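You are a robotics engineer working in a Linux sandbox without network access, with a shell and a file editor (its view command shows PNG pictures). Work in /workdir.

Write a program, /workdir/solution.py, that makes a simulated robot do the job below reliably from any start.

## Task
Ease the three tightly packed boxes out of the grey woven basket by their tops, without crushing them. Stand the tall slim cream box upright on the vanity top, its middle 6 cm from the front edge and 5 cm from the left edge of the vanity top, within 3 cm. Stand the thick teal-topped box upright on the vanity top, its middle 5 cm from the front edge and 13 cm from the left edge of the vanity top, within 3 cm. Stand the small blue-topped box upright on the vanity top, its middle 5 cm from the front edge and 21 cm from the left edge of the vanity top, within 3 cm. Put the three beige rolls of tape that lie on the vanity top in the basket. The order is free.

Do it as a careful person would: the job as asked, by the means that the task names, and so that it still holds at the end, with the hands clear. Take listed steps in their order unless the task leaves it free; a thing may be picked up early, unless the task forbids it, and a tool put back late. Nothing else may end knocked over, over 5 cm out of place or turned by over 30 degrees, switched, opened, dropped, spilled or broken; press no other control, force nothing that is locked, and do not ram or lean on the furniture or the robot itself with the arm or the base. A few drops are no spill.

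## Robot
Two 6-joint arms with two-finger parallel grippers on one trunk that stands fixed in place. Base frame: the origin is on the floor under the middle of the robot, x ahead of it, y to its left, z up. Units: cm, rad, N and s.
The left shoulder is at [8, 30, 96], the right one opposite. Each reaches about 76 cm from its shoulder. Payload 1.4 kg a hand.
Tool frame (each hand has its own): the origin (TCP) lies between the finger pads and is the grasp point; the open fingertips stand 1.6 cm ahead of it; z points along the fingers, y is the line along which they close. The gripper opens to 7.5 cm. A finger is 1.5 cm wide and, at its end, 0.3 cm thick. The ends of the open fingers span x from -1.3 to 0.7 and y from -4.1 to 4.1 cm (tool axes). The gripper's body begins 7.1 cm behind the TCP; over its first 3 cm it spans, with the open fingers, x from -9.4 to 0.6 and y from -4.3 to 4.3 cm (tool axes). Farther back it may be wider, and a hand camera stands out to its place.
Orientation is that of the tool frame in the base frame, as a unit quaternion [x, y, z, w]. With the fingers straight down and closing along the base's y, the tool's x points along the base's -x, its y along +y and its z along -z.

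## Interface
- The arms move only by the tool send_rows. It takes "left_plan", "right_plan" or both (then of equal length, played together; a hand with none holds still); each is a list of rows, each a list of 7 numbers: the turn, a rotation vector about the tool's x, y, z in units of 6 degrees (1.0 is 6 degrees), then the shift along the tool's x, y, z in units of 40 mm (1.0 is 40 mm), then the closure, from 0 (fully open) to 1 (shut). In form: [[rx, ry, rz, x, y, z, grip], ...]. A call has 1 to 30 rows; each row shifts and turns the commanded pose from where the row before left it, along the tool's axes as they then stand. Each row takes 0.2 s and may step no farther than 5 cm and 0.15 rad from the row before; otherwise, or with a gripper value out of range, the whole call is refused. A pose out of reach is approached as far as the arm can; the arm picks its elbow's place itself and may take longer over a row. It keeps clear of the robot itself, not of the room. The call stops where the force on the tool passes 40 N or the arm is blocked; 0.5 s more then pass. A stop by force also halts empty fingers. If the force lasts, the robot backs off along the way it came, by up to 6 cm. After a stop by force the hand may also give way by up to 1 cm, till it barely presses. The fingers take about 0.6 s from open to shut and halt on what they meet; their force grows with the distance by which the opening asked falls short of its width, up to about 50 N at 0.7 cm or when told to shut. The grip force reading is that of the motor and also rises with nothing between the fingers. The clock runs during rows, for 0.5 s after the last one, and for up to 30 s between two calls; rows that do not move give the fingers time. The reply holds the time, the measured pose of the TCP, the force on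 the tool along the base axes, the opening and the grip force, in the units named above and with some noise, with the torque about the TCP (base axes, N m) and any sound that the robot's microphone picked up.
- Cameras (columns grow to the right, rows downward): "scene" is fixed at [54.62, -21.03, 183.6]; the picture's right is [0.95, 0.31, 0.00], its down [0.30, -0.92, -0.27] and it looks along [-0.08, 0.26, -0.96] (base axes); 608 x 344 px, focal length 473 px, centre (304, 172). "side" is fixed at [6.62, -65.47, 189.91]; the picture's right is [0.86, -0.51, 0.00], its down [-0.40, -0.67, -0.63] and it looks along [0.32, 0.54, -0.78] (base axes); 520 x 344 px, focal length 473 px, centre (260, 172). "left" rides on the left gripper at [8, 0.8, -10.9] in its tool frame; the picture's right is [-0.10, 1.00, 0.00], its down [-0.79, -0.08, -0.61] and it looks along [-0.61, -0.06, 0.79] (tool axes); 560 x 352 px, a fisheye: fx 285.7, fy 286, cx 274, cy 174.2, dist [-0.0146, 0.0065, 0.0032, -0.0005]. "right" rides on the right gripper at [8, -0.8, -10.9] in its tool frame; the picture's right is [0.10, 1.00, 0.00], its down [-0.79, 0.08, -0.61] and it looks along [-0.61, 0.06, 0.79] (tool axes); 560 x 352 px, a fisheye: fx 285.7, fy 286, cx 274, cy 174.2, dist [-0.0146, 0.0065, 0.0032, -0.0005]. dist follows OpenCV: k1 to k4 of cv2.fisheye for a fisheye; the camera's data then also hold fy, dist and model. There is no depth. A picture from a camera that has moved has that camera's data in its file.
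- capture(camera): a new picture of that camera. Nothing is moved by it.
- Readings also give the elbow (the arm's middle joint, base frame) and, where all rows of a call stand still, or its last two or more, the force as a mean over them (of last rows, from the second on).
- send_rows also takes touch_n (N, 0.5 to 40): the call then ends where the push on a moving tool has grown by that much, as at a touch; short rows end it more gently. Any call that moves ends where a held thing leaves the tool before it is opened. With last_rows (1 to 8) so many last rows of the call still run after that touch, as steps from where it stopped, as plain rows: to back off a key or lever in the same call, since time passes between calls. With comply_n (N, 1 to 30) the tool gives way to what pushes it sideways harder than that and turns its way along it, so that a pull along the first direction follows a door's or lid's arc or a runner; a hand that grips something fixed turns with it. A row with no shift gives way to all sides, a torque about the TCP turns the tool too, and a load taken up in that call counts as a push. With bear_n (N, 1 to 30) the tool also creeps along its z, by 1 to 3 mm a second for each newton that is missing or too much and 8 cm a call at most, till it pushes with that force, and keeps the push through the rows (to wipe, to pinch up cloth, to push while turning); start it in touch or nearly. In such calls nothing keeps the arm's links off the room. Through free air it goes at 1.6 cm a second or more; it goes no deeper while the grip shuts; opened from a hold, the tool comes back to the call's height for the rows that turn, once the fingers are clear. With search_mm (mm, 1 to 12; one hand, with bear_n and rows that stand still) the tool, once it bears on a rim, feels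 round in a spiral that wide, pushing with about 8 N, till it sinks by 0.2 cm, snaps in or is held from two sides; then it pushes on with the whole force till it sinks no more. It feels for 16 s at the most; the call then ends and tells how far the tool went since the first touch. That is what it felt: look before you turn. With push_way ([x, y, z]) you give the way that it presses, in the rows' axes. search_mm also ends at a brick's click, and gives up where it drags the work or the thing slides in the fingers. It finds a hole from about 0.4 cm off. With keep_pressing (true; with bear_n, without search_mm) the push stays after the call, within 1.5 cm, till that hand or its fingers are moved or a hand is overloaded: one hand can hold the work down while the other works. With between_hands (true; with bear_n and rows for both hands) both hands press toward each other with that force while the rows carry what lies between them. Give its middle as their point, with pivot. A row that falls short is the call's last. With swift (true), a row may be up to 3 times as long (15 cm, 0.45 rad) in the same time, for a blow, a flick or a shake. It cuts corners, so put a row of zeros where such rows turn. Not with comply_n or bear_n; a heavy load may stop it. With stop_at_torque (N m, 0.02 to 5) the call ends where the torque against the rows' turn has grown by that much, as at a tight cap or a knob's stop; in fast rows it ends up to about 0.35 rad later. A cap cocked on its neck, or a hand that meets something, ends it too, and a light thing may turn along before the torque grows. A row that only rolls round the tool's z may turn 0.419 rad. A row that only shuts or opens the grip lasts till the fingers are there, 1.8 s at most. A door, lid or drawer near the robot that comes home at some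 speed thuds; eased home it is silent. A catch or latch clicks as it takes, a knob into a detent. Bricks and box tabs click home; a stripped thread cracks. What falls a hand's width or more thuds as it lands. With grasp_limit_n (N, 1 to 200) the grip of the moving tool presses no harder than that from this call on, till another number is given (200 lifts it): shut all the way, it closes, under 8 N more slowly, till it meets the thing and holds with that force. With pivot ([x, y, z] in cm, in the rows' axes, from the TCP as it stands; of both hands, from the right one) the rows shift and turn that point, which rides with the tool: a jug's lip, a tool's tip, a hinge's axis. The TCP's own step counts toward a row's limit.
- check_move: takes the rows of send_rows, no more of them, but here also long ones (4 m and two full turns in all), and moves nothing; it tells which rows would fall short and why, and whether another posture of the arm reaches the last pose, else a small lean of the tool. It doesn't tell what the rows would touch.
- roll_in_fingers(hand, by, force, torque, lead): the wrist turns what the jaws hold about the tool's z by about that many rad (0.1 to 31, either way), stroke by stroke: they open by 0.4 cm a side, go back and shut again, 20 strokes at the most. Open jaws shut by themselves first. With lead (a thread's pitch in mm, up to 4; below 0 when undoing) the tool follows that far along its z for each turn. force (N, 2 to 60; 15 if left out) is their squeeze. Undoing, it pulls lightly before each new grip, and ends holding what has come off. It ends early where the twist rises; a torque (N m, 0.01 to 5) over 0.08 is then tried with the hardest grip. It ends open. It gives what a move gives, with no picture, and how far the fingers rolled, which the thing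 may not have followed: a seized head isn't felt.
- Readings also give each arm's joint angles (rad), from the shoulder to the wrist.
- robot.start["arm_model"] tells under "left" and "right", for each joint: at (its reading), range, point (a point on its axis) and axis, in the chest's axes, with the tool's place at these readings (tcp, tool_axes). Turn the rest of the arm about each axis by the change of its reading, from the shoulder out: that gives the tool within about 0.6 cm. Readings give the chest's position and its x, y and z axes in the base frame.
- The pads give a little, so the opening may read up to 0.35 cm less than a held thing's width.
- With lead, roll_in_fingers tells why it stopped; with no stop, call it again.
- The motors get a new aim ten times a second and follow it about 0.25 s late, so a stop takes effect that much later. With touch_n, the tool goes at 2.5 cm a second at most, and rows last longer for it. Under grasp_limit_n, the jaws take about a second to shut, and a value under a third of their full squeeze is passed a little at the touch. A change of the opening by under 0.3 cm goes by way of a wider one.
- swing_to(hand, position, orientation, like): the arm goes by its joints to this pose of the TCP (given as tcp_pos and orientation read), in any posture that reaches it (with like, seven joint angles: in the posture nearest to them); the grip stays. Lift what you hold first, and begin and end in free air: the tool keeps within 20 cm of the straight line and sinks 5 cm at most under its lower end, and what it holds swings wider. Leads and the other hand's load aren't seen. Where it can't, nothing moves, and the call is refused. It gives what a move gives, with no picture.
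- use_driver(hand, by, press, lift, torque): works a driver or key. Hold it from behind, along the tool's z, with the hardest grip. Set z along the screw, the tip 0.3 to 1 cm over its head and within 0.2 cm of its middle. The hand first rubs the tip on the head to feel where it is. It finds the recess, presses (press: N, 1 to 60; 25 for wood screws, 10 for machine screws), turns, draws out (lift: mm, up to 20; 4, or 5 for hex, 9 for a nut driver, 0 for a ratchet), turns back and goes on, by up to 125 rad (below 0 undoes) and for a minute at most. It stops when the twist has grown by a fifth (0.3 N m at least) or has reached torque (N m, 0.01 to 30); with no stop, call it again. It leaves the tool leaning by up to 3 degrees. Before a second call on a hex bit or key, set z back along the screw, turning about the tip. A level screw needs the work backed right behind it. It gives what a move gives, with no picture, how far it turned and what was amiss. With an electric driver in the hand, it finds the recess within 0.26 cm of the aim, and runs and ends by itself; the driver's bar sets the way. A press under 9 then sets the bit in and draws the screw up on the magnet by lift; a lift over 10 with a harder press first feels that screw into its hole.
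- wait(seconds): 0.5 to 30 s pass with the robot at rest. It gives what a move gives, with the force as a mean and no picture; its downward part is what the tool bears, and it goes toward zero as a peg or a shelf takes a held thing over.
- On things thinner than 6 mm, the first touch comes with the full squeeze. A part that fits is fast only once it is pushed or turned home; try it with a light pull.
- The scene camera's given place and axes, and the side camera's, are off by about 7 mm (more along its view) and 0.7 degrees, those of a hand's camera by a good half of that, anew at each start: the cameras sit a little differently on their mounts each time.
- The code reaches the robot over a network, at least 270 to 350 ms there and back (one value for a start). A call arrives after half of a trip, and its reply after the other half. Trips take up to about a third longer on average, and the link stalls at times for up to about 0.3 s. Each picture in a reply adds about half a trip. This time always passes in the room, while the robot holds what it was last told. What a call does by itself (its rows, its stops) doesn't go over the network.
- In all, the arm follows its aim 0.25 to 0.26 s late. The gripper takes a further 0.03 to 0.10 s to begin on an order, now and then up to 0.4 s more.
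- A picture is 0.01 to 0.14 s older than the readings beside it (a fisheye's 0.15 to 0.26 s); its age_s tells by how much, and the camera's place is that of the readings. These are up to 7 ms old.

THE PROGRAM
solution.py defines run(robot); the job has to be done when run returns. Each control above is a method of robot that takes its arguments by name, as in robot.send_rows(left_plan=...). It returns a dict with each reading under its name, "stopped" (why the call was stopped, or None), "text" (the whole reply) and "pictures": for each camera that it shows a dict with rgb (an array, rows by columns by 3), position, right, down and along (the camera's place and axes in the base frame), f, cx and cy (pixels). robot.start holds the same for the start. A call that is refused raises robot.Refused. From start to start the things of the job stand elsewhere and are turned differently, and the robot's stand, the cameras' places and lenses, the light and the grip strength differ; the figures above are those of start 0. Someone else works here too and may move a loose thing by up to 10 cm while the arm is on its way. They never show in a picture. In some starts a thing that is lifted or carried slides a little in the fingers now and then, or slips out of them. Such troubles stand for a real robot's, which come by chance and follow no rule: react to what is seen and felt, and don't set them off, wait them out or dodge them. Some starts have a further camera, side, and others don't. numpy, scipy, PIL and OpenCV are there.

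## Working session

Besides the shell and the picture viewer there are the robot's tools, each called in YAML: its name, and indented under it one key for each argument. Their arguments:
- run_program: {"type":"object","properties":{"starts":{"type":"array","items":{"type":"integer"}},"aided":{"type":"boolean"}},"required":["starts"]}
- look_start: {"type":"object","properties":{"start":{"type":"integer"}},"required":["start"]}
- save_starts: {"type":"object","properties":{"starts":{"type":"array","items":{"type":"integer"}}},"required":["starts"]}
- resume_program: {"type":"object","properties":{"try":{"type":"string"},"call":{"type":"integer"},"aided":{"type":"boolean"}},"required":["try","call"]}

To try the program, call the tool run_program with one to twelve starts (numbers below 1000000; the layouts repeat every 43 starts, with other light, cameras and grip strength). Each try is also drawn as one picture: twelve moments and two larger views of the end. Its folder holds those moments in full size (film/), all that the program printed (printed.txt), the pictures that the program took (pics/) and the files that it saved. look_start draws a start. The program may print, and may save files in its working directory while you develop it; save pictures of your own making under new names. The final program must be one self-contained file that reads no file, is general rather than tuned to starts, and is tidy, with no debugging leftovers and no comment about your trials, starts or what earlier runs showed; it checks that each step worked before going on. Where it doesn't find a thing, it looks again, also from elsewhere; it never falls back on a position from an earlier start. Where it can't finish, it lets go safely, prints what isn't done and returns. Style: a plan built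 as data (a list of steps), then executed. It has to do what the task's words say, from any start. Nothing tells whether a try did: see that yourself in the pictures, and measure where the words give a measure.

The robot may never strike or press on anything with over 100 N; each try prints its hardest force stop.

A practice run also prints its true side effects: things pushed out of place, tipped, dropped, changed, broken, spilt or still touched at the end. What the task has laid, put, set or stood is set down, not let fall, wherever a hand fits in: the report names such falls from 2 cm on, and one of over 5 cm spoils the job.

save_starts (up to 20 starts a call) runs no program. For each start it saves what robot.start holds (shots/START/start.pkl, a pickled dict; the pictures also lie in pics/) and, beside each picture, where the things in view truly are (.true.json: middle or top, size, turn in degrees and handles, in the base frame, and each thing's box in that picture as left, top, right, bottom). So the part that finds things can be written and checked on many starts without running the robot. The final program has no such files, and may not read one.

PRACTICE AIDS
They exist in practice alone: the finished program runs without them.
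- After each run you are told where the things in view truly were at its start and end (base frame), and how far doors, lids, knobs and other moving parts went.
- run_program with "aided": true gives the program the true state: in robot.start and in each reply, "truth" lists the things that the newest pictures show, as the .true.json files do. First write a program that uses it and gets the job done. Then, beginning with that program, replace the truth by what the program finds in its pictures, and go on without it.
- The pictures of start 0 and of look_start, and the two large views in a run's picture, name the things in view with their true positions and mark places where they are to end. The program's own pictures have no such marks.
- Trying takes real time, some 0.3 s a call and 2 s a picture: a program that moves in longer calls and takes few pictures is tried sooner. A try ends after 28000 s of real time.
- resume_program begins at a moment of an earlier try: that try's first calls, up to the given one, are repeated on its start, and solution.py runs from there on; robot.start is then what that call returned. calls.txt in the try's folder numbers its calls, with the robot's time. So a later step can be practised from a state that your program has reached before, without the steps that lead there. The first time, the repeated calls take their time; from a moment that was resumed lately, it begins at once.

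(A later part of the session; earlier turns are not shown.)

run_program:
  starts: [100,101,102,103,104,105,106,107,108,109]
  aided: true

```text
start 100: the program ran to its end; ended at 284 s after 178 calls; force stops 0; side effects: none; picture: runs/023_start100/film.png
truly, at the start (base frame, cm): scent refill box middle [67.2, 6.2, 94.5], turned 0.0 degrees; vanity top left end top [66.0, 13.5, 85.0], turned -90.0 degrees; cotton buds box middle [67.2, 10.6, 92.8], turned 0.0 degrees; gauze box middle [67.2, 3.3, 90.3], turned 0.0 degrees; plaster tape roll middle [60.5, -2.5, 85.8], turned -90.0 degrees; woven basket middle [67.2, 7.5, 89.4], turned -90.0 degrees; plaster tape roll middle [53.9, -3.2, 85.8], turned -1.0 degrees; plaster tape roll middle [55.7, -11.3, 85.8], turned 91.0 degrees; hand brush middle [45.2, 53.2, 74.8], turned -90.0 degrees; dustpan middle [48.2, 53.2, 73.6], turned -90.0 degrees; candle glass middle [59.8, 40.8, 111.7], turned -90.0 degrees; hand cream sachet middle [65.0, -60.0, 85.2], turned -90.0 degrees; first aid tin middle [56.2, 51.8, 111.1], turned -90.0 degrees; room spray bottle middle [60.4, 28.3, 117.9], turned -160.0 degrees; squeezed toothpaste tube middle [56.9, -69.0, 85.9], turned -90.0 degrees; first aid tin lid middle [56.2, 51.8, 115.5], turned to -0.0 degrees (shut 0.0, open 100.0)
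truly, at the end (base frame, cm): scent refill box middle [58.1, 19.5, 94.1], turned 6.0 degrees; vanity top left end top [66.0, 13.5, 85.0], turned -90.0 degrees; cotton buds box middle [56.8, 12.6, 92.4], turned 0.0 degrees; gauze box middle [56.5, 4.8, 89.9], turned 0.0 degrees; plaster tape roll middle [69.0, 6.7, 87.7], turned -51.0 degrees; woven basket middle [66.9, 7.6, 89.4], turned -90.0 degrees; plaster tape roll middle [66.2, 5.7, 86.2], turned 23.0 degrees; plaster tape roll middle [64.6, 5.7, 87.8], turned 136.0 degrees; room spray bottle middle [60.4, 28.3, 117.9], turned -160.0 degrees; spray trigger middle [59.5, 30.8, 123.8], turned to -0.0 degrees (shut 0.0, open 22.0); candle glass middle [59.8, 40.8, 111.7], turned -90.0 degrees; squeezed toothpaste tube middle [56.9, -69.0, 85.9], turned -90.0 degrees; hand cream sachet middle [65.0, -60.0, 85.2], turned -90.0 degrees
truly, parts that move: first aid tin lid turns from 0 (shut) to 100 (open) degrees: -0 at the start, -0 to -0 on the way, -0 at the end; spray trigger turns from 0 (shut) to 22 (open) degrees: -0 at the start, -0 to -0 on the way, -0 at the end; soap dispenser pump slides from 0 (shut) to 14 (open) mm: -0 at the start, -0 to -0 on the way, -0 at the end; heater stop valve turns from 0 (shut) to 90 (open) degrees: 90 at the start, 90 to 90 on the way, 90 at the end; left vanity door turns from 0 (shut) to 88 (open) degrees: 0 at the start, 0 to 0 on the way, 0 at the end; basin tap lever turns from 0 (shut) to 25 (open) degrees: -0 at the start, -0 to -0 on the way, -0 at the end; basin tap heat collar turns from 45 (shut) to -45 (open) degrees: 0 at the start, 0 to 0 on the way, 0 at the end

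start 101: the program ran to its end; ended at 297 s after 192 calls; force stops 0; side effects: none; picture: runs/023_start101/film.png
truly, at the start (base frame, cm): scent refill box middle [72.2, 2.2, 94.5], turned 0.0 degrees; vanity top left end top [71.0, 8.5, 85.0], turned -90.0 degrees; cotton buds box middle [72.2, 6.6, 92.8], turned 0.0 degrees; gauze box middle [72.2, -0.7, 90.3], turned 0.0 degrees; plaster tape roll middle [65.5, -6.5, 85.8], turned -90.0 degrees; woven basket middle [72.2, 3.5, 89.4], turned -90.0 degrees; plaster tape roll middle [59.7, -7.5, 85.8], turned -90.0 degrees; plaster tape roll middle [59.7, -13.5, 85.8], turned -90.0 degrees; hand brush middle [50.2, 48.2, 74.8], turned -90.0 degrees; dustpan middle [53.2, 48.2, 73.6], turned -90.0 degrees; candle glass middle [64.8, 35.8, 111.7], turned -90.0 degrees; first aid tin middle [61.2, 46.8, 111.1], turned -90.0 degrees; first aid tin lid middle [61.2, 46.8, 115.5], turned to -0.0 degrees (shut 0.0, open 100.0)
truly, at the end (base frame, cm): scent refill box middle [63.4, 14.7, 94.1], turned 7.0 degrees; cotton buds box middle [61.8, 7.9, 92.4], turned 0.0 degrees; gauze box middle [61.8, -0.3, 89.9], turned -2.0 degrees; plaster tape roll middle [70.0, 7.7, 87.8], turned -177.0 degrees; woven basket middle [71.8, 3.6, 89.4], turned -90.0 degrees; plaster tape roll middle [70.0, 1.8, 87.8], turned -92.0 degrees; plaster tape roll middle [70.9, 3.3, 86.2], turned -38.0 degrees; room spray bottle middle [65.4, 23.3, 117.9], turned -160.0 degrees; spray trigger middle [64.5, 25.8, 123.8], turned to -0.0 degrees (shut 0.0, open 22.0); candle glass middle [64.8, 35.8, 111.7], turned -90.0 degrees
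truly, parts that move: first aid tin lid turns from 0 (shut) to 100 (open) degrees: -0 at the start, -0 to -0 on the way, -0 at the end; spray trigger turns from 0 (shut) to 22 (open) degrees: -0 at the start, -0 to -0 on the way, -0 at the end; soap dispenser pump slides from 0 (shut) to 14 (open) mm: -0 at the start, -0 to -0 on the way, -0 at the end; green purge knob turns from 0 (shut) to 90 (open) degrees: 0 at the start, 0 to 0 on the way, 0 at the end; heater stop valve turns from 0 (shut) to 90 (open) degrees: 90 at the start, 90 to 90 on the way, 90 at the end; basin tap lever turns from 0 (shut) to 25 (open) degrees: -0 at the start, -0 to -0 on the way, -0 at the end; left vanity door turns from 0 (shut) to 88 (open) degrees: 0 at the start, 0 to 0 on the way, 0 at the end; basin tap heat collar turns from 45 (shut) to -45 (open) degrees: 0 at the start, 0 to 0 on the way, 0 at the end

start 102: the program ran to its end; ended at 348 s after 225 calls; force stops 0; side effects: none; picture: runs/023_start102/film.png
truly, at the start (base frame, cm): scent refill box middle [67.2, 1.2, 94.5], turned 0.0 degrees; vanity top left end top [66.0, 8.5, 85.0], turned -90.0 degrees; cotton buds box middle [67.2, 5.6, 92.8], turned 0.0 degrees; gauze box middle [67.2, -1.7, 90.3], turned 0.0 degrees; plaster tape roll middle [60.5, -7.5, 85.8], turned -90.0 degrees; woven basket middle [67.2, 2.5, 89.4], turned -90.0 degrees; plaster tape roll middle [54.7, -8.5, 85.8], turned -90.0 degrees; plaster tape roll middle [54.0, -15.7, 85.8], turned -178.0 degrees; hand brush middle [45.2, 48.2, 74.8], turned -90.0 degrees; dustpan middle [48.2, 48.2, 73.6], turned -90.0 degrees; room spray bottle middle [60.4, 23.3, 117.9], turned -160.0 degrees; hand cream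 sachet middle [65.0, -65.0, 85.2], turned -90.0 degrees
truly, at the end (base frame, cm): scent refill box middle [58.8, 14.7, 94.1], turned 6.0 degrees; cotton buds box middle [56.6, 7.7, 92.4], turned -5.0 degrees; gauze box middle [56.6, -0.2, 89.9], turned 0.0 degrees; plaster tape roll middle [65.5, 6.0, 87.8], turned -171.0 degrees; woven basket middle [66.9, 2.8, 89.4], turned -90.0 degrees; plaster tape roll middle [66.8, 0.7, 87.8], turned -70.0 degrees; plaster tape roll middle [65.6, 0.5, 86.2], turned -135.0 degrees; room spray bottle middle [60.4, 23.3, 117.9], turned -160.0 degrees; spray trigger middle [59.5, 25.8, 123.8], turned to -0.0 degrees (shut 0.0, open 22.0); candle glass middle [59.8, 35.8, 111.7], turned -90.0 degrees
truly, parts that move: spray trigger turns from 0 (shut) to 22 (open) degrees: -0 at the start, -0 to -0 on the way, -0 at the end; soap dispenser pump slides from 0 (shut) to 14 (open) mm: -0 at the start, -0 to -0 on the way, -0 at the end; first aid tin lid turns from 0 (shut) to 100 (open) degrees: -0 at the start, -0 to -0 on the way, -0 at the end; heater stop valve turns from 0 (shut) to 90 (open) degrees: 90 at the start, 90 to 90 on the way, 90 at the end; green purge knob turns from 0 (shut) to 90 (open) degrees: 0 at the start, 0 to 0 on the way, 0 at the end; left vanity door turns from 0 (shut) to 88 (open) degrees: 0 at the start, 0 to 0 on the way, 0 at the end; basin tap lever turns from 0 (shut) to 25 (open) degrees: -0 at the start, -0 to -0 on the way, -0 at the end; basin tap heat collar turns from 45 (shut) to -45 (open) degrees: 0 at the start, 0 to 0 on the way, 0 at the end
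stand the teal box 5 cm from the front edge and 13 cm from the left edge: the teal has slid down in the fingers

start 103: the program ran to its end; ended at 295 s after 196 calls; force stops 0; side effects: none; picture: runs/023_start103/film.png
truly, at the start (base frame, cm): scent refill box middle [62.2, 7.7, 94.5], turned 0.0 degrees; vanity top left end top [61.0, 13.5, 85.0], turned -90.0 degrees; cotton buds box middle [62.2, 12.1, 92.8], turned 0.0 degrees; gauze box middle [62.2, 4.8, 90.3], turned 0.0 degrees; plaster tape roll middle [55.5, -1.0, 85.8], turned -90.0 degrees; woven basket middle [62.2, 9.0, 89.4], turned -90.0 degrees; plaster tape roll middle [49.7, -2.0, 85.8], turned -90.0 degrees; plaster tape roll middle [49.4, -13.0, 85.8], turned -178.0 degrees; hand brush middle [40.2, 53.2, 74.8], turned -90.0 degrees; dustpan middle [43.2, 53.2, 73.6], turned -90.0 degrees; hand cream sachet middle [60.0, -60.0, 85.2], turned -90.0 degrees; squeezed toothpaste tube middle [51.9, -69.0, 85.9], turned -90.0 degrees; candle glass middle [54.8, 40.8, 111.7], turned -90.0 degrees; squeezed toothpaste tube cap middle [58.8, -69.0, 86.7], turned -90.0 degrees; first aid tin middle [51.2, 51.8, 111.1], turned -90.0 degrees
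truly, at the end (base frame, cm): scent refill box middle [53.4, 20.0, 94.1], turned 6.0 degrees; vanity top left end top [61.0, 13.5, 85.0], turned -90.0 degrees; cotton buds box middle [52.1, 13.1, 92.4], turned 0.0 degrees; gauze box middle [51.8, 5.1, 89.9], turned -1.0 degrees; plaster tape roll middle [59.5, 7.7, 88.1], turned -69.0 degrees; woven basket middle [62.0, 9.1, 89.4], turned -91.0 degrees; plaster tape roll middle [61.2, 6.7, 86.2], turned -60.0 degrees; plaster tape roll middle [64.3, 8.6, 87.3], turned -147.0 degrees; room spray bottle middle [55.4, 28.3, 117.9], turned -160.0 degrees; spray trigger middle [54.5, 30.8, 123.8], turned to -0.0 degrees (shut 0.0, open 22.0); candle glass middle [54.8, 40.8, 111.7], turned -90.0 degrees; squeezed toothpaste tube middle [51.9, -69.0, 85.9], turned -90.0 degrees; hand cream sachet middle [60.0, -60.0, 85.2], turned -90.0 degrees; squeezed toothpaste tube cap middle [58.8, -69.0, 86.7], turned -90.0 degrees
truly, parts that move: first aid tin lid turns from 0 (shut) to 100 (open) degrees: -0 at the start, -0 to -0 on the way, -0 at the end; spray trigger turns from 0 (shut) to 22 (open) degrees: -0 at the start, -0 to -0 on the way, -0 at the end; soap dispenser pump slides from 0 (shut) to 14 (open) mm: -0 at the start, -0 to -0 on the way, -0 at the end; left vanity door turns from 0 (shut) to 88 (open) degrees: 0 at the start, 0 to 0 on the way, 0 at the end; basin tap lever turns from 0 (shut) to 25 (open) degrees: -0 at the start, -0 to -0 on the way, -0 at the end; basin tap heat collar turns from 45 (shut) to -45 (open) degrees: 0 at the start, 0 to 0 on the way, 0 at the end

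start 104: the program ran to its end; ended at 428 s after 293 calls; force stops 0; side effects: none; picture: runs/023_start104/film.png
truly, at the start (base frame, cm): scent refill box middle [72.2, 12.7, 94.5], turned 0.0 degrees; vanity top left end top [71.0, 18.5, 85.0], turned -90.0 degrees; cotton buds box middle [72.2, 17.1, 92.8], turned 0.0 degrees; gauze box middle [72.2, 9.8, 90.3], turned 0.0 degrees; plaster tape roll middle [65.5, 4.0, 85.8], turned -90.0 degrees; woven basket middle [72.2, 14.0, 89.4], turned -90.0 degrees; plaster tape roll middle [59.7, 3.0, 85.8], turned -90.0 degrees; plaster tape roll middle [60.9, -3.9, 85.8], turned -1.0 degrees; hand cream sachet middle [70.0, -55.0, 85.2], turned -90.0 degrees; squeezed toothpaste tube middle [61.9, -64.0, 85.9], turned -90.0 degrees; hand brush middle [50.2, 58.2, 74.8], turned -90.0 degrees; candle glass middle [64.8, 45.8, 111.7], turned -90.0 degrees; dustpan middle [53.2, 58.2, 73.6], turned -90.0 degrees; room spray bottle middle [65.4, 33.3, 117.9], turned -160.0 degrees
truly, at the end (base frame, cm): scent refill box middle [63.3, 24.9, 94.1], turned 6.0 degrees; vanity top left end top [71.0, 18.5, 85.0], turned -90.0 degrees; cotton buds box middle [61.5, 17.9, 92.4], turned 0.0 degrees; gauze box middle [61.7, 9.9, 89.9], turned -2.0 degrees; plaster tape roll middle [72.0, 12.9, 89.4], turned -87.0 degrees; woven basket middle [72.0, 13.7, 89.4], turned -89.0 degrees; plaster tape roll middle [72.0, 12.4, 87.8], turned -65.0 degrees; plaster tape roll middle [70.8, 12.8, 86.2], turned 83.0 degrees; room spray bottle middle [65.4, 33.3, 117.9], turned -160.0 degrees; spray trigger middle [64.5, 35.8, 123.8], turned to -0.0 degrees (shut 0.0, open 22.0); candle glass middle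 [64.8, 45.8, 111.7], turned -90.0 degrees; squeezed toothpaste tube middle [61.9, -64.0, 85.9], turned -90.0 degrees
truly, parts that move: spray trigger turns from 0 (shut) to 22 (open) degrees: -0 at the start, -0 to -0 on the way, -0 at the end; soap dispenser pump slides from 0 (shut) to 14 (open) mm: -0 at the start, -0 to -0 on the way, -0 at the end; first aid tin lid turns from 0 (shut) to 100 (open) degrees: -0 at the start, -0 to -0 on the way, -0 at the end; heater stop valve turns from 0 (shut) to 90 (open) degrees: 90 at the start, 90 to 90 on the way, 90 at the end; basin tap lever turns from 0 (shut) to 25 (open) degrees: -0 at the start, -0 to -0 on the way, -0 at the end; basin tap heat collar turns from 45 (shut) to -45 (open) degrees: 0 at the start, 0 to 0 on the way, 0 at the end; left vanity door turns from 0 (shut) to 88 (open) degrees: 0 at the start, 0 to 0 on the way, 0 at the end
stand the cream box 6 cm from the front edge and 5 cm from the left edge: a move was stopped: stopped in row 7 (left hand): the held thing left the tool; the commanded pose is now the measured one
stand the blue box 5 cm from the front edge and 21 cm from the left edge: the blue does not clear the rim

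start 105: the program ran to its end; ended at 283 s after 186 calls; force stops 0; side effects: none; picture: runs/023_start105/film.png
truly, at the start (base frame, cm): scent refill box middle [67.2, 1.2, 94.5], turned 0.0 degrees; vanity top left end top [66.0, 8.5, 85.0], turned -90.0 degrees; cotton buds box middle [67.2, 5.6, 92.8], turned 0.0 degrees; gauze box middle [67.2, -1.7, 90.3], turned 0.0 degrees; plaster tape roll middle [60.5, -7.5, 85.8], turned -90.0 degrees; woven basket middle [67.2, 2.5, 89.4], turned -90.0 degrees; plaster tape roll middle [54.7, -8.5, 85.8], turned -90.0 degrees; plaster tape roll middle [54.6, -15.7, 85.8], turned -3.0 degrees; hand brush middle [45.2, 48.2, 74.8], turned -90.0 degrees; dustpan middle [48.2, 48.2, 73.6], turned -90.0 degrees; candle glass middle [59.8, 35.8, 111.7], turned -90.0 degrees; first aid tin middle [56.2, 46.8, 111.1], turned -90.0 degrees; first aid tin lid middle [56.2, 46.8, 115.5], turned to -0.0 degrees (shut 0.0, open 100.0); room spray bottle middle [60.4, 23.3, 117.9], turned -160.0 degrees; hand cream sachet middle [65.0, -65.0, 85.2], turned -90.0 degrees
truly, at the end (base frame, cm): scent refill box middle [58.6, 15.2, 94.1], turned 4.0 degrees; vanity top left end top [66.0, 8.5, 85.0], turned -90.0 degrees; cotton buds box middle [57.1, 8.2, 92.4], turned -1.0 degrees; gauze box middle [57.5, 0.3, 89.9], turned -6.0 degrees; plaster tape roll middle [69.4, 0.8, 87.8], turned -65.0 degrees; woven basket middle [67.0, 2.6, 89.4], turned -90.0 degrees; plaster tape roll middle [67.1, 0.9, 86.2], turned -57.0 degrees; plaster tape roll middle [64.4, 2.0, 87.5], turned 30.0 degrees; room spray bottle middle [60.4, 23.3, 117.9], turned -160.0 degrees; spray trigger middle [59.5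, 25.8, 123.8], turned to -0.0 degrees (shut 0.0, open 22.0); candle glass middle [59.8, 35.8, 111.7], turned -90.0 degrees
truly, parts that move: first aid tin lid turns from 0 (shut) to 100 (open) degrees: -0 at the start, -0 to -0 on the way, -0 at the end; spray trigger turns from 0 (shut) to 22 (open) degrees: -0 at the start, -0 to -0 on the way, -0 at the end; soap dispenser pump slides from 0 (shut) to 14 (open) mm: -0 at the start, -0 to -0 on the way, -0 at the end; heater stop valve turns from 0 (shut) to 90 (open) degrees: 90 at the start, 90 to 90 on the way, 90 at the end; green purge knob turns from 0 (shut) to 90 (open) degrees: 0 at the start, 0 to 0 on the way, 0 at the end; left vanity door turns from 0 (shut) to 88 (open) degrees: 0 at the start, 0 to 0 on the way, 0 at the end; basin tap lever turns from 0 (shut) to 25 (open) degrees: -0 at the start, -0 to -0 on the way, -0 at the end; basin tap heat collar turns from 45 (shut) to -45 (open) degrees: 0 at the start, 0 to 0 on the way, 0 at the end

start 106: the program ran to its end; ended at 276 s after 184 calls; force stops 0; side effects: none; picture: runs/023_start106/film.png
truly, at the start (base frame, cm): scent refill box middle [67.2, 11.2, 94.5], turned 0.0 degrees; vanity top left end top [66.0, 18.5, 85.0], turned -90.0 degrees; cotton buds box middle [67.2, 15.6, 92.8], turned 0.0 degrees; gauze box middle [67.2, 8.3, 90.3], turned 0.0 degrees; plaster tape roll middle [60.5, 2.5, 85.8], turned -90.0 degrees; woven basket middle [67.2, 12.5, 89.4], turned -90.0 degrees; plaster tape roll middle [54.7, 1.5, 85.8], turned -90.0 degrees; plaster tape roll middle [54.6, -7.7, 85.8], turned 93.0 degrees; hand cream sachet middle [65.0, -55.0, 85.2], turned -90.0 degrees; squeezed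 toothpaste tube middle [56.9, -64.0, 85.9], turned -90.0 degrees; hand brush middle [45.2, 58.2, 74.8], turned -90.0 degrees; candle glass middle [59.8, 45.8, 111.7], turned -90.0 degrees; room spray bottle middle [60.4, 33.3, 117.9], turned -160.0 degrees; dustpan middle [48.2, 58.2, 73.6], turned -90.0 degrees; squeezed toothpaste tube cap middle [63.8, -64.0, 86.7], turned -90.0 degrees; first aid tin middle [56.2, 56.8, 111.1], turned -90.0 degrees
truly, at the end (base frame, cm): scent refill box middle [57.8, 24.6, 94.1], turned 7.0 degrees; vanity top left end top [66.0, 18.5, 85.0], turned -90.0 degrees; cotton buds box middle [56.8, 17.4, 92.4], turned 1.0 degrees; gauze box middle [57.2, 9.9, 89.9], turned 1.0 degrees; plaster tape roll middle [68.3, 11.5, 89.4], turned -71.0 degrees; woven basket middle [66.9, 12.1, 89.4], turned -88.0 degrees; plaster tape roll middle [67.2, 11.5, 86.2], turned -52.0 degrees; plaster tape roll middle [68.8, 11.5, 87.8], turned 134.0 degrees; room spray bottle middle [60.4, 33.3, 117.9], turned -160.0 degrees; spray trigger middle [59.5, 35.8, 123.8], turned to -0.0 degrees (shut 0.0, open 22.0); squeezed toothpaste tube middle [56.9, -64.0, 85.9], turned -90.0 degrees; candle glass middle [59.8, 45.8, 111.7], turned -90.0 degrees; hand cream sachet middle [65.0, -55.0, 85.2], turned -90.0 degrees; squeezed toothpaste tube cap middle [63.8, -64.0, 86.7], turned -90.0 degrees
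truly, parts that move: first aid tin lid turns from 0 (shut) to 100 (open) degrees: -0 at the start, -0 to -0 on the way, -0 at the end; spray trigger turns from 0 (shut) to 22 (open) degrees: -0 at the start, -0 to -0 on the way, -0 at the end; soap dispenser pump slides from 0 (shut) to 14 (open) mm: -0 at the start, -0 to -0 on the way, -0 at the end; heater stop valve turns from 0 (shut) to 90 (open) degrees: 90 at the start, 90 to 90 on the way, 90 at the end; left vanity door turns from 0 (shut) to 88 (open) degrees: 0 at the start, 0 to 0 on the way, 0 at the end; basin tap lever turns from 0 (shut) to 25 (open) degrees: -0 at the start, -0 to -0 on the way, -0 at the end; basin tap heat collar turns from 45 (shut) to -45 (open) degrees: 0 at the start, 0 to 0 on the way, 0 at the end

start 107: the program ran to its end; ended at 266 s after 173 calls; force stops 0; side effects: none; picture: runs/023_start107/film.png
truly, at the start (base frame, cm): scent refill box middle [67.2, 1.2, 94.5], turned 0.0 degrees; vanity top left end top [66.0, 8.5, 85.0], turned -90.0 degrees; cotton buds box middle [67.2, 5.6, 92.8], turned 0.0 degrees; gauze box middle [67.2, -1.7, 90.3], turned 0.0 degrees; plaster tape roll middle [60.5, -7.5, 85.8], turned -90.0 degrees; woven basket middle [67.2, 2.5, 89.4], turned -90.0 degrees; plaster tape roll middle [54.7, -8.5, 85.8], turned -90.0 degrees; plaster tape roll middle [54.1, -18.9, 85.8], turned 97.0 degrees; hand brush middle [45.2, 48.2, 74.8], turned -90.0 degrees; dustpan middle [48.2, 48.2, 73.6], turned -90.0 degrees; candle glass middle [59.8, 35.8, 111.7], turned -90.0 degrees; first aid tin middle [56.2, 46.8, 111.1], turned -90.0 degrees; first aid tin lid middle [56.2, 46.8, 115.5], turned to -0.0 degrees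 (shut 0.0, open 100.0); room spray bottle middle [60.4, 23.3, 117.9], turned -160.0 degrees; hand cream sachet middle [65.0, -65.0, 85.2], turned -90.0 degrees
truly, at the end (base frame, cm): scent refill box middle [58.7, 14.5, 94.1], turned 5.0 degrees; vanity top left end top [66.0, 8.5, 85.0], turned -90.0 degrees; cotton buds box middle [56.9, 7.6, 92.4], turned 0.0 degrees; gauze box middle [56.8, -0.1, 89.9], turned 0.0 degrees; plaster tape roll middle [64.7, -0.6, 88.8], turned -77.0 degrees; woven basket middle [67.0, 2.7, 89.4], turned -90.0 degrees; plaster tape roll middle [64.6, 0.1, 87.2], turned -63.0 degrees; plaster tape roll middle [68.0, 2.0, 86.2], turned 148.0 degrees; room spray bottle middle [60.4, 23.3, 117.9], turned -160.0 degrees; spray trigger middle [59.5, 25.8, 123.8], turned to -0.0 degrees (shut 0.0, open 22.0); candle glass middle [59.8, 35.8, 111.7], turned -90.0 degrees
truly, parts that move: first aid tin lid turns from 0 (shut) to 100 (open) degrees: -0 at the start, -0 to -0 on the way, -0 at the end; spray trigger turns from 0 (shut) to 22 (open) degrees: -0 at the start, -0 to -0 on the way, -0 at the end; soap dispenser pump slides from 0 (shut) to 14 (open) mm: -0 at the start, -0 to -0 on the way, -0 at the end; green purge knob turns from 0 (shut) to 90 (open) degrees: 0 at the start, 0 to 0 on the way, 0 at the end; heater stop valve turns from 0 (shut) to 90 (open) degrees: 90 at the start, 90 to 90 on the way, 90 at the end; basin tap lever turns from 0 (shut) to 25 (open) degrees: -0 at the start, -0 to -0 on the way, -0 at the end; left vanity door turns from 0 (shut) to 88 (open) degrees: 0 at the start, 0 to 0 on the way, 0 at the end; basin tap heat collar turns from 45 (shut) to -45 (open) degrees: 0 at the start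, 0 to 0 on the way, 0 at the end

start 108: the program ran to its end; ended at 1167 s after 859 calls; force stops 1, the hardest at 40 N; side effects: felt basket was pushed out of place; picture: runs/023_start108/film.png
truly, at the start (base frame, cm): scent refill box middle [62.2, 6.2, 94.5], turned 0.0 degrees; vanity top left end top [61.0, 13.5, 85.0], turned -90.0 degrees; cotton buds box middle [62.2, 10.6, 92.8], turned 0.0 degrees; gauze box middle [62.2, 3.3, 90.3], turned 0.0 degrees; plaster tape roll middle [55.5, -2.5, 85.8], turned -90.0 degrees; woven basket middle [62.2, 7.5, 89.4], turned -90.0 degrees; plaster tape roll middle [49.7, -3.5, 85.8], turned -90.0 degrees; plaster tape roll middle [49.7, -11.2, 85.8], turned -6.0 degrees; hand brush middle [40.2, 53.2, 74.8], turned -90.0 degrees; dustpan middle [43.2, 53.2, 73.6], turned -90.0 degrees; hand cream sachet middle [60.0, -60.0, 85.2], turned -90.0 degrees; squeezed toothpaste tube middle [51.9, -69.0, 85.9], turned -90.0 degrees; candle glass middle [54.8, 40.8, 111.7], turned -90.0 degrees; squeezed toothpaste tube cap middle [58.8, -69.0, 86.7], turned -90.0 degrees; first aid tin middle [51.2, 51.8, 111.1], turned -90.0 degrees
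truly, at the end (base frame, cm): scent refill box middle [54.5, 20.9, 94.1], turned 8.0 degrees; vanity top left end top [61.0, 13.5, 85.0], turned -90.0 degrees; cotton buds box middle [51.6, 14.2, 92.4], turned -7.0 degrees; gauze box middle [75.9, 5.3, 90.3], turned 12.0 degrees; plaster tape roll middle [56.2, -2.6, 85.8], turned -87.0 degrees; woven basket middle [75.0, 9.4, 89.4], turned -78.0 degrees; plaster tape roll middle [52.0, -5.2, 86.6], turned -90.0 degrees; plaster tape roll middle [51.0, -11.7, 86.7], turned -1.0 degrees; room spray bottle middle [55.4, 28.3, 117.9], turned -160.0 degrees; spray trigger middle [54.5, 30.8, 123.8], turned to -0.0 degrees (shut 0.0, open 22.0); candle glass middle [54.8, 40.8, 111.7], turned -90.0 degrees; squeezed toothpaste tube middle [51.9, -69.0, 85.9], turned -90.0 degrees; hand cream sachet middle [60.0, -60.0, 85.2], turned -90.0 degrees; squeezed toothpaste tube cap middle [58.8, -69.0, 86.7], turned -90.0 degrees
truly, parts that move: first aid tin lid turns from 0 (shut) to 100 (open) degrees: -0 at the start, -0 to -0 on the way, -0 at the end; spray trigger turns from 0 (shut) to 22 (open) degrees: -0 at the start, -0 to -0 on the way, -0 at the end; soap dispenser pump slides from 0 (shut) to 14 (open) mm: -0 at the start, -0 to -0 on the way, -0 at the end; left vanity door turns from 0 (shut) to 88 (open) degrees: 0 at the start, 0 to 0 on the way, 0 at the end; basin tap lever turns from 0 (shut) to 25 (open) degrees: -0 at the start, -0 to -0 on the way, -0 at the end; basin tap heat collar turns from 45 (shut) to -45 (open) degrees: 0 at the start, 0 to 0 on the way, 0 at the end
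e is no free way
put roll 1 of 3 in the basket: the way leads out of reach
put roll 2 of 3 in the basket: there is no free way
put roll 2 of 3 in the basket: there is no free way
put roll 2 of 3 in the basket: the way leads out of reach
put roll 3 of 3 in the basket: there is no free way
put roll 3 of 3 in the basket: the roll 1 is not where it should be
put roll 3 of 3 in the basket: the roll 3 is not where it should be
stand the blue box 5 cm from the front edge and 21 cm from the left edge: there is no way to grasp the blue
stand the blue box 5 cm from the front edge and 21 cm from the left edge: there is no way to grasp the blue
stand the blue box 5 cm from the front edge and 21 cm from the left edge: there is no way to grasp the blue
put roll 1 of 3 in the basket: the roll 3 is not where it should be
put roll 1 of 3 in the basket: the roll 3 is not where it should be
put roll 1 of 3 in the basket: the roll 3 is not where it should be
put roll 2 of 3 in the basket: the roll 3 is not where it should be
put roll 2 of 3 in the basket: the roll 3 is not where it should be
put roll 2 of 3 in the basket: the roll 3 is not where it should be
put roll 3 of 3 in the basket: the roll 3 is not where it should be
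put roll 3 of 3 in the basket: the roll 3 is not where it should be
put roll 3 of 3 in the basket: the roll 3 is not where it should be
stand the blue box 5 cm from the front edge and 21 cm from the left edge: there is no way to grasp the blue
stand the blue box 5 cm from the front edge and 21 cm from the left edge: there is no way to grasp the blue
stand the blue box 5 cm from the front edge and 21 cm from the left edge: there is no way to grasp the blue
put roll 1 of 3 in the basket: the roll 3 is not where it should be
put roll 1 of 3 in the basket: the roll 3 is not where it should be
put roll 1 of 3 in the basket: the roll 3 is not where it should be
put roll 2 of 3 in the basket: the roll 3 is not where it should be
put roll 2 of 3 in the basket: the roll 3 is not where it should be
put roll 2 of 3 in the basket: the roll 3 is not where it should be
put roll 3 of 3 in the basket: the roll 3 is not where it should be
put roll 3 of 3 in the basket: the roll 3 is not where it should be
put roll 3 of 3 in the basket: the roll 3 is not where it should be
not done: stand the blue box 5 cm from the front edge and 21 cm from the left edge
not done: put roll 1 of 3 in the basket
not done: put roll 2 of 3 in the basket
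not done: put roll 3 of 3 in the basket

start 109: the program ran to its end; ended at 308 s after 201 calls; force stops 0; side effects: none; picture: runs/023_start109/film.png
truly, at the start (base frame, cm): scent refill box middle [67.2, 12.5, 94.5], turned 0.0 degrees; vanity top left end top [66.0, 18.5, 85.0], turned -90.0 degrees; cotton buds box middle [67.2, 16.9, 92.8], turned 0.0 degrees; gauze box middle [67.2, 9.6, 90.3], turned 0.0 degrees; plaster tape roll middle [60.5, 3.8, 85.8], turned -90.0 degrees; woven basket middle [67.2, 13.8, 89.4], turned -90.0 degrees; plaster tape roll middle [54.7, 2.8, 85.8], turned -90.0 degrees; plaster tape roll middle [54.6, -4.7, 85.8], turned 93.0 degrees; hand cream sachet middle [65.0, -55.0, 85.2], turned -90.0 degrees; squeezed toothpaste tube middle [56.9, -64.0, 85.9], turned -90.0 degrees; hand brush middle [45.2, 58.2, 74.8], turned -90.0 degrees; candle glass middle [59.8, 45.8, 111.7], turned -90.0 degrees; room spray bottle middle [60.4, 33.3, 117.9], turned -160.0 degrees; dustpan middle [48.2, 58.2, 73.6], turned -90.0 degrees; squeezed toothpaste tube cap middle [63.8, -64.0, 86.7], turned -90.0 degrees; first aid tin middle [56.2, 56.8, 111.1], turned -90.0 degrees
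truly, at the end (base frame, cm): scent refill box middle [58.5, 25.3, 94.1], turned 4.0 degrees; vanity top left end top [66.0, 18.5, 85.0], turned -90.0 degrees; cotton buds box middle [57.0, 18.5, 92.4], turned 0.0 degrees; gauze box middle [56.6, 10.3, 89.9], turned -3.0 degrees; plaster tape roll middle [69.4, 13.4, 89.4], turned -85.0 degrees; woven basket middle [67.1, 13.4, 89.4], turned -89.0 degrees; plaster tape roll middle [67.2, 12.5, 87.8], turned -70.0 degrees; plaster tape roll middle [67.3, 12.5, 86.2], turned 126.0 degrees; room spray bottle middle [60.4, 33.3, 117.9], turned -160.0 degrees; spray trigger middle [59.5, 35.8, 123.8], turned to -0.0 degrees (shut 0.0, open 22.0); squeezed toothpaste tube middle [56.9, -64.0, 85.9], turned -90.0 degrees; candle glass middle [59.8, 45.8, 111.7], turned -90.0 degrees; hand cream sachet middle [65.0, -55.0, 85.2], turned -90.0 degrees; squeezed toothpaste tube cap middle [63.8, -64.0, 86.7], turned -90.0 degrees
truly, parts that move: spray trigger turns from 0 (shut) to 22 (open) degrees: -0 at the start, -0 to -0 on the way, -0 at the end; soap dispenser pump slides from 0 (shut) to 14 (open) mm: -0 at the start, -0 to -0 on the way, -0 at the end; heater stop valve turns from 0 (shut) to 90 (open) degrees: 90 at the start, 90 to 90 on the way, 90 at the end; green purge knob turns from 0 (shut) to 90 (open) degrees: 0 at the start, 0 to 0 on the way, 0 at the end; first aid tin lid turns from 0 (shut) to 100 (open) degrees: -0 at the start, -0 to -0 on the way, -0 at the end; basin tap lever turns from 0 (shut) to 25 (open) degrees: -0 at the start, -0 to -0 on the way, -0 at the end; left vanity door turns from 0 (shut) to 88 (open) degrees: 0 at the start, 0 to 0 on the way, 0 at the end; basin tap heat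 collar turns from 45 (shut) to -45 (open) degrees: 0 at the start, 0 to 0 on the way, 0 at the end
put roll 2 of 3 in the basket: the way leads out of reach
```

```bash
cd /workdir && grep -n -v -E "plan_roll|^    load 0\.[4-9]" runs/023_start108/log.txt | cut -c1-170 | sed -n '44,150p'
```

```text
49:      ~basket [73.8, 9.1, 89.4] -81.0 0
51:  look#15 t70 at [64.3 8.4 103.1] err [-0.0 1.0 1.3] [-3.4 -3.1 0.6]  tl:0.00[-11.2 -1.7] be:0.00[-12.4 -1.7]
52:    GONE basket #16 1
53:    GONE basket #17 2
54:    seek teal 0.54 [74.2 13.9 92.8] 9
55:  look#17 fixed  tl:0.61 be:0.46 bt:0.25 r1:0.64 r2:0.63 r3:0.63
56:  look#17 fixed  tl:0.69 be:0.59 bt:0.30 r1:0.66 r2:0.70 r3:0.64
57:    move [64.3 8.4 102.5] left [-0.74 0.00 0.35] gap 2.92 {'speed': 0.4, 'free': False}
58:    move [64.3 8.4 101.7] left [-0.82 0.07 -0.27] gap 2.92 {'speed': 0.4, 'free': False}
59:    move [64.3 8.4 100.9] left [-0.63 -0.06 -0.46] gap 2.92 {'speed': 0.4, 'free': False}
60:    move [64.3 8.4 100.5] left [-0.92 -0.05 -0.95] gap 2.92 {'speed': 0.4, 'free': False}
61:    move [61.7 8.2 105.9] left [-0.46 0.06 -0.69] gap 3.92 {'speed': 1.0}
62:== overview t89
63:      ~cream [65.4, 6.9, 94.1] -2.0 0
64:      ~teal [74.4, 12.4, 92.8] 12.0 0
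65:      ~blue [76.0, 5.1, 90.3] 12.0 0
66:      ~basket [75.2, 9.3, 89.4] -78.0 0
67:    GONE blue #19 2
68:    seek blue 0.61 [77.1 7.2 89.9] 15
69:  look#19 fixed  tl:0.30[-1.4 -0.1] bt:0.18[-1.3 -0.5] r1:0.64 r2:0.63 r3:0.63 cm:0.43 be:0.50
70:  look#19 fixed  tl:0.19[-1.4 -0.1] bt:0.20[-1.3 -0.5] r1:0.66 r2:0.70 r3:0.64 cm:0.72 be:0.60
71:  look#20 t95 at [37.1 7.7 106.8] err [-0.0 0.2 0.8] [-4.5 -1.9 0.9]  tl:0.61[-1.4 -0.2] bt:0.34[-1.2 -0.6] r1:0.68 r2:0.67 r3:0.69 cm:0.77
72:  look#22 fixed  tl:0.33[-1.4 -0.2] bt:0.20[-1.2 -0.6] r1:0.64 r2:0.63 r3:0.63 cm:0.50 be:0.51
73:  look#22 fixed  tl:0.20[-1.4 -0.2] bt:0.17[-1.2 -0.6] r1:0.67 r2:0.70 r3:0.65 cm:0.72 be:0.61
74:== stand_box cream t95
75:  look#23 fixed  tl:0.30[-1.4 -0.2] bt:0.18[-1.2 -0.6] r1:0.65 r2:0.64 r3:0.63 cm:0.50 be:0.52
76:  plan_box (75, 0.5, 4.0) 1.0s
77:    move [60.2 8.7 105.6] left [-0.36 0.33 -1.01] gap 7.5 {'speed': 2.5}
78:  look#24 fixed  tl:0.31[-1.4 -0.2] bt:0.18[-1.2 -0.6] r1:0.64 r2:0.64 r3:0.63 cm:0.38 be:0.51
79:  look#25 t108 at [60.2 8.8 105.7] err [-0.1 1.2 1.6] [-3.2 -3.2 0.7]  tl:0.54[-1.4 -0.2] cm:0.61
80:  look#26 t114 at [63.2 8.8 101.9] err [-0.3 1.5 1.5] [-3.2 -3.1 0.9]  tl:0.33[-1.4 -0.3] bt:0.08[-1.2 -0.6] cm:0.62
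81:  look#27 t118 at [63.5 8.4 102.7] err [-0.3 1.4 1.5] [-3.0 -3.3 0.8]  tl:0.52[-1.3 -0.4] bt:0.07[-1.2 -0.6] cm:0.74
82:  look#28 t124 at [65.6 8.4 100.6] err [-0.3 1.4 1.5] [-3.1 -3.2 0.8]  tl:0.31[-1.3 -0.4] bt:0.16[-1.2 -0.6] cm:0.77
83:  look#29 t126 at [65.5 8.4 100.3] err [-0.3 1.4 1.5] [-3.2 -3.3 0.7]  tl:0.34[-1.3 -0.4] bt:0.20[-1.2 -0.6] cm:0.78
84:  take cream gap 2.92
85:    move [53.2 22.5 103.2] left [0.18 0.45 1.25] gap 2.92 {'speed': 1.2}
86:      ~cream [52.9, 20.8, 95.8] 4.0 1
88:  look#30 t135 at [52.6 21.8 102.0] err [-0.8 0.7 1.9] [-3.3 -3.3 -0.5]  tl:0.58[-1.3 -0.4] bt:0.49[-0.9 -0.3] be:0.25
89:  look#31 fixed  tl:0.27[-1.3 -0.4] bt:0.22[-0.9 -0.3] r1:0.65 r2:0.64 r3:0.63 be:0.49
90:    move [53.2 22.5 101.2] left [-0.32 0.73 -0.09] gap 2.92 {'speed': 1.2}
91:      ~cream [54.1, 20.8, 95.3] 4.0 4
93:  look#32 t137 at [53.5 21.8 101.5] err [-0.8 0.7 2.0] [-3.2 -3.5 -0.5]  tl:0.39[-1.2 -0.4] bt:0.57[-0.8 -0.3] be:0.16
94:    move [53.0 22.5 100.9] left [-0.32 0.69 -0.57] gap 2.92 {'speed': 0.4, 'free': False}
95:    move [53.0 22.5 100.5] left [-0.37 0.70 -0.50] gap 2.92 {'speed': 0.4, 'free': False}
96:    move [53.0 22.5 100.1] left [-0.38 0.68 -0.45] gap 2.92 {'speed': 0.4, 'free': False}
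97:    move [53.0 22.5 99.7] left [-0.42 0.70 -0.85] gap 2.92 {'speed': 0.4, 'free': False}
98:      ~cream [54.1, 20.7, 94.3] 4.0 3
100:  look#33 t146 at [53.5 21.7 100.5] err [-0.8 0.9 2.0] [-3.0 -3.6 -0.3]  tl:0.36[-1.2 -0.4] bt:0.63[-0.8 -0.3] be:0.15
101:      ~cream [54.5, 20.9, 94.1] 8.0 0
102:  look#34 t150 at [49.7 21.2 104.0] err [-0.9 0.9 1.9] [-3.0 -3.8 -0.2]  tl:0.49[-1.2 -0.4] bt:0.55[-0.8 -0.3] be:0.28 cm:0.65[-0.7 -0.8]
103:== stand_box teal t150
104:  look#35 fixed  tl:0.30[-1.2 -0.4] bt:0.23[-0.8 -0.3] r1:0.64 r2:0.64 r3:0.63 be:0.49 cm:0.31[-0.8 -0.8]
105:  plan_box (84, -0.7, 4.0) 0.3s
106:  look#36 fixed  tl:0.42[-1.1 -0.4] bt:0.21[-0.8 -0.3] r1:0.64 r2:0.63 r3:0.63 be:0.50 cm:0.21[-0.8 -0.8]
107:  look#37 t158 at [67.0 12.4 102.6] err [-0.3 1.6 1.6] [-3.1 -3.7 0.7]  tl:0.73 bt:0.41[-0.8 -0.3] be:0.65 cm:0.65[-0.8 -0.9]
108:  look#38 t160 at [68.3 12.3 102.9] err [-0.4 1.4 1.7] [-2.6 -3.5 0.5]  tl:0.74 bt:0.38[-0.8 -0.3] be:0.70 cm:0.34[-0.7 -0.9]
109:  look#39 t163 at [71.0 13.2 99.0] err [-0.5 1.6 1.7] [-3.1 -3.9 0.6]  tl:0.67 bt:0.48[-0.8 -0.3] be:0.63
110:  look#40 t168 at [72.8 13.6 96.7] err [-1.0 1.5 1.4] [-3.2 -3.5 0.2]  tl:0.80 bt:0.64[-0.7 -0.3]
111:    move [72.9 13.4 97.1] left [-0.21 0.30 -1.07] gap 6.62 {'speed': 1.0}
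112:  look#41 t173 at [73.1 13.5 97.5] err [-0.9 1.6 1.5] [-3.1 -3.6 0.3]  tl:0.65 bt:0.69[-0.7 -0.3] be:0.19
113:    move [73.0 13.4 97.1] left [-0.39 0.38 -1.64] gap 6.62 {'speed': 1.0}
114:    move [73.0 13.4 97.1] left [-0.40 0.20 -1.51] gap 6.62 {'speed': 1.0}
115:    move [73.0 13.4 97.1] left [-0.34 0.17 -1.41] gap 6.62 {'speed': 1.0}
116:    move [73.0 13.4 97.1] left [-0.24 0.15 -0.94] gap 6.62 {'speed': 1.0}
117:  look#42 t179 at [73.2 13.3 98.0] err [-0.9 1.6 1.5] [-3.1 -3.7 0.3]  tl:0.69 bt:0.70[-0.6 -0.3] be:0.19
118:    move [73.0 13.4 97.1] left [-0.18 0.12 -0.92] gap 6.62 {'speed': 1.0}
119:    move [73.0 13.4 97.1] left [-0.17 0.05 -0.90] gap 6.62 {'speed': 1.0}
120:  look#43 t184 at [73.2 13.3 97.5] err [-0.8 1.6 1.5] [-3.1 -3.7 0.3]  tl:0.74 bt:0.70[-0.6 -0.2] be:0.24
121:  take teal gap 5.3
122:    move [73.2 13.3 103.6] left [-0.21 0.06 0.87] gap 5.3 {'speed': 0.8}
123:      ~teal [74.4, 12.3, 97.8] 12.0 1
125:  look#44 t191 at [73.4 13.2 102.6] err [-0.8 1.6 1.3] [-3.0 -3.9 0.3]  bt:0.56 be:0.78[0.1 -0.5]
126:    move [73.2 13.3 106.4] left [-0.35 0.06 2.15] gap 5.3 {'speed': 0.8}
127:      ~teal [74.2, 12.4, 100.8] 12.0 1
129:  look#45 t194 at [73.5 13.2 104.3] err [-0.8 1.6 1.3] [-3.0 -3.9 0.3]  be:0.00[0.1 -0.5]
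130:    move [73.2 13.3 106.4] left [-0.12 0.14 -0.94] gap 5.3 {'speed': 0.8}
131:      ~teal [73.8, 12.5, 102.2] 12.0 0
132:      ~blue [75.8, 5.3, 90.3] 12.0 0
134:  look#46 t196 at [73.3 13.2 107.3] err [-0.8 1.6 1.3] [-3.0 -3.9 0.3] 
135:    move [62.6 10.5 107.3] left [0.06 -0.13 -1.14] gap 5.3 {'speed': 1.2}
136:      ~teal [53.2, 14.7, 95.4] -1.0 15
138:  look#47 t204 at [50.8 15.9 99.8] err [-0.7 1.0 1.9] [-3.0 -3.6 -0.1]  bt:0.44 cm:0.68[-0.7 -0.9]
139:  look#48 fixed  bt:0.40 r1:0.64 r2:0.63 r3:0.63 be:0.17[0.2 -0.6] cm:0.23[-0.7 -0.9]
140:      ~teal [51.8, 14.4, 92.8] -1.0 1
142:  look#49 t207 at [50.7 15.8 97.8] err [-0.3 0.9 1.5] [-3.0 -4.0 0.1]  bt:0.39 r1:0.65 r2:0.73 cm:0.64[-0.7 -0.8]
143:    move [50.8 15.6 96.4] left [-0.25 0.05 -1.00] gap 5.3 {'speed': 0.4, 'free': False}
144:      ~teal [52.2, 14.2, 92.5] -1.0 1
146:  look#50 t213 at [51.0 15.8 97.5] err [-0.4 1.0 1.6] [-3.0 -3.9 0.1]  bt:0.40 r1:0.58 r2:0.72 cm:0.68[-0.8 -0.8]
147:      ~teal [51.6, 14.2, 92.4] -7.0 0
148:  look#51 t219 at [47.0 16.1 100.8] err [-0.3 0.9 1.6] [-3.2 -3.9 0.2]  bt:0.45 r2:0.39 cm:0.69[-0.7 -0.9] tl:0.74
149:== stand_box blue t219
150:  look#52 fixed  bt:0.41 r1:0.64 r2:0.63 r3:0.63 be:0.18[0.2 -0.6] cm:0.36[-0.7 -0.9] tl:0.49
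151:   TROUBLE in plan_box there is no way to grasp the blue
152:   TROUBLE in stand_box there is no way to grasp the blue
153:== recover t219
154:    move [43.1 16.0 104.7] left [0.18 -0.61 0.59] gap 6.2 {'speed': 1.0}
155:== overview t222
156:  look#54 fixed  bt:0.41 r1:0.64 r2:0.64 r3:0.63 be:0.19[0.2 -0.6] cm:0.40[-0.7 -0.9] tl:0.54
157:  look#54 fixed  bt:0.48 r1:0.66 r2:0.70 r3:0.64 be:0.24[0.2 -0.6] cm:0.20[-0.7 -0.9] tl:0.54
158:    move [37.1 8.1 107.0] left [0.78 -0.81 -0.03] gap 6.2 {'speed': 2.5}
159:  look#55 t227 at [36.4 8.7 106.8] err [0.1 0.2 0.6] [-4.7 -2.3 0.8]  bt:0.43 r1:0.67 r2:0.65 r3:0.65 be:0.42 cm:0.63[-0.7 -0.8] tl:0.58
160:  look#57 fixed  bt:0.41 r1:0.63 r2:0.64 r3:0.62 be:0.44 cm:0.40[-0.7 -0.8] tl:0.58
161:  look#57 fixed  bt:0.48 r1:0.66 r2:0.70 r3:0.64 be:0.59 cm:0.27[-0.7 -0.8] tl:0.48
162:== stand_box blue t227
163:  look#58 fixed  bt:0.41 r1:0.64 r2:0.63 r3:0.63 be:0.50 cm:0.40[-0.7 -0.8] tl:0.58
164:   TROUBLE in plan_box there is no way to grasp the blue
165:   TROUBLE in stand_box there is no way to grasp the blue
```

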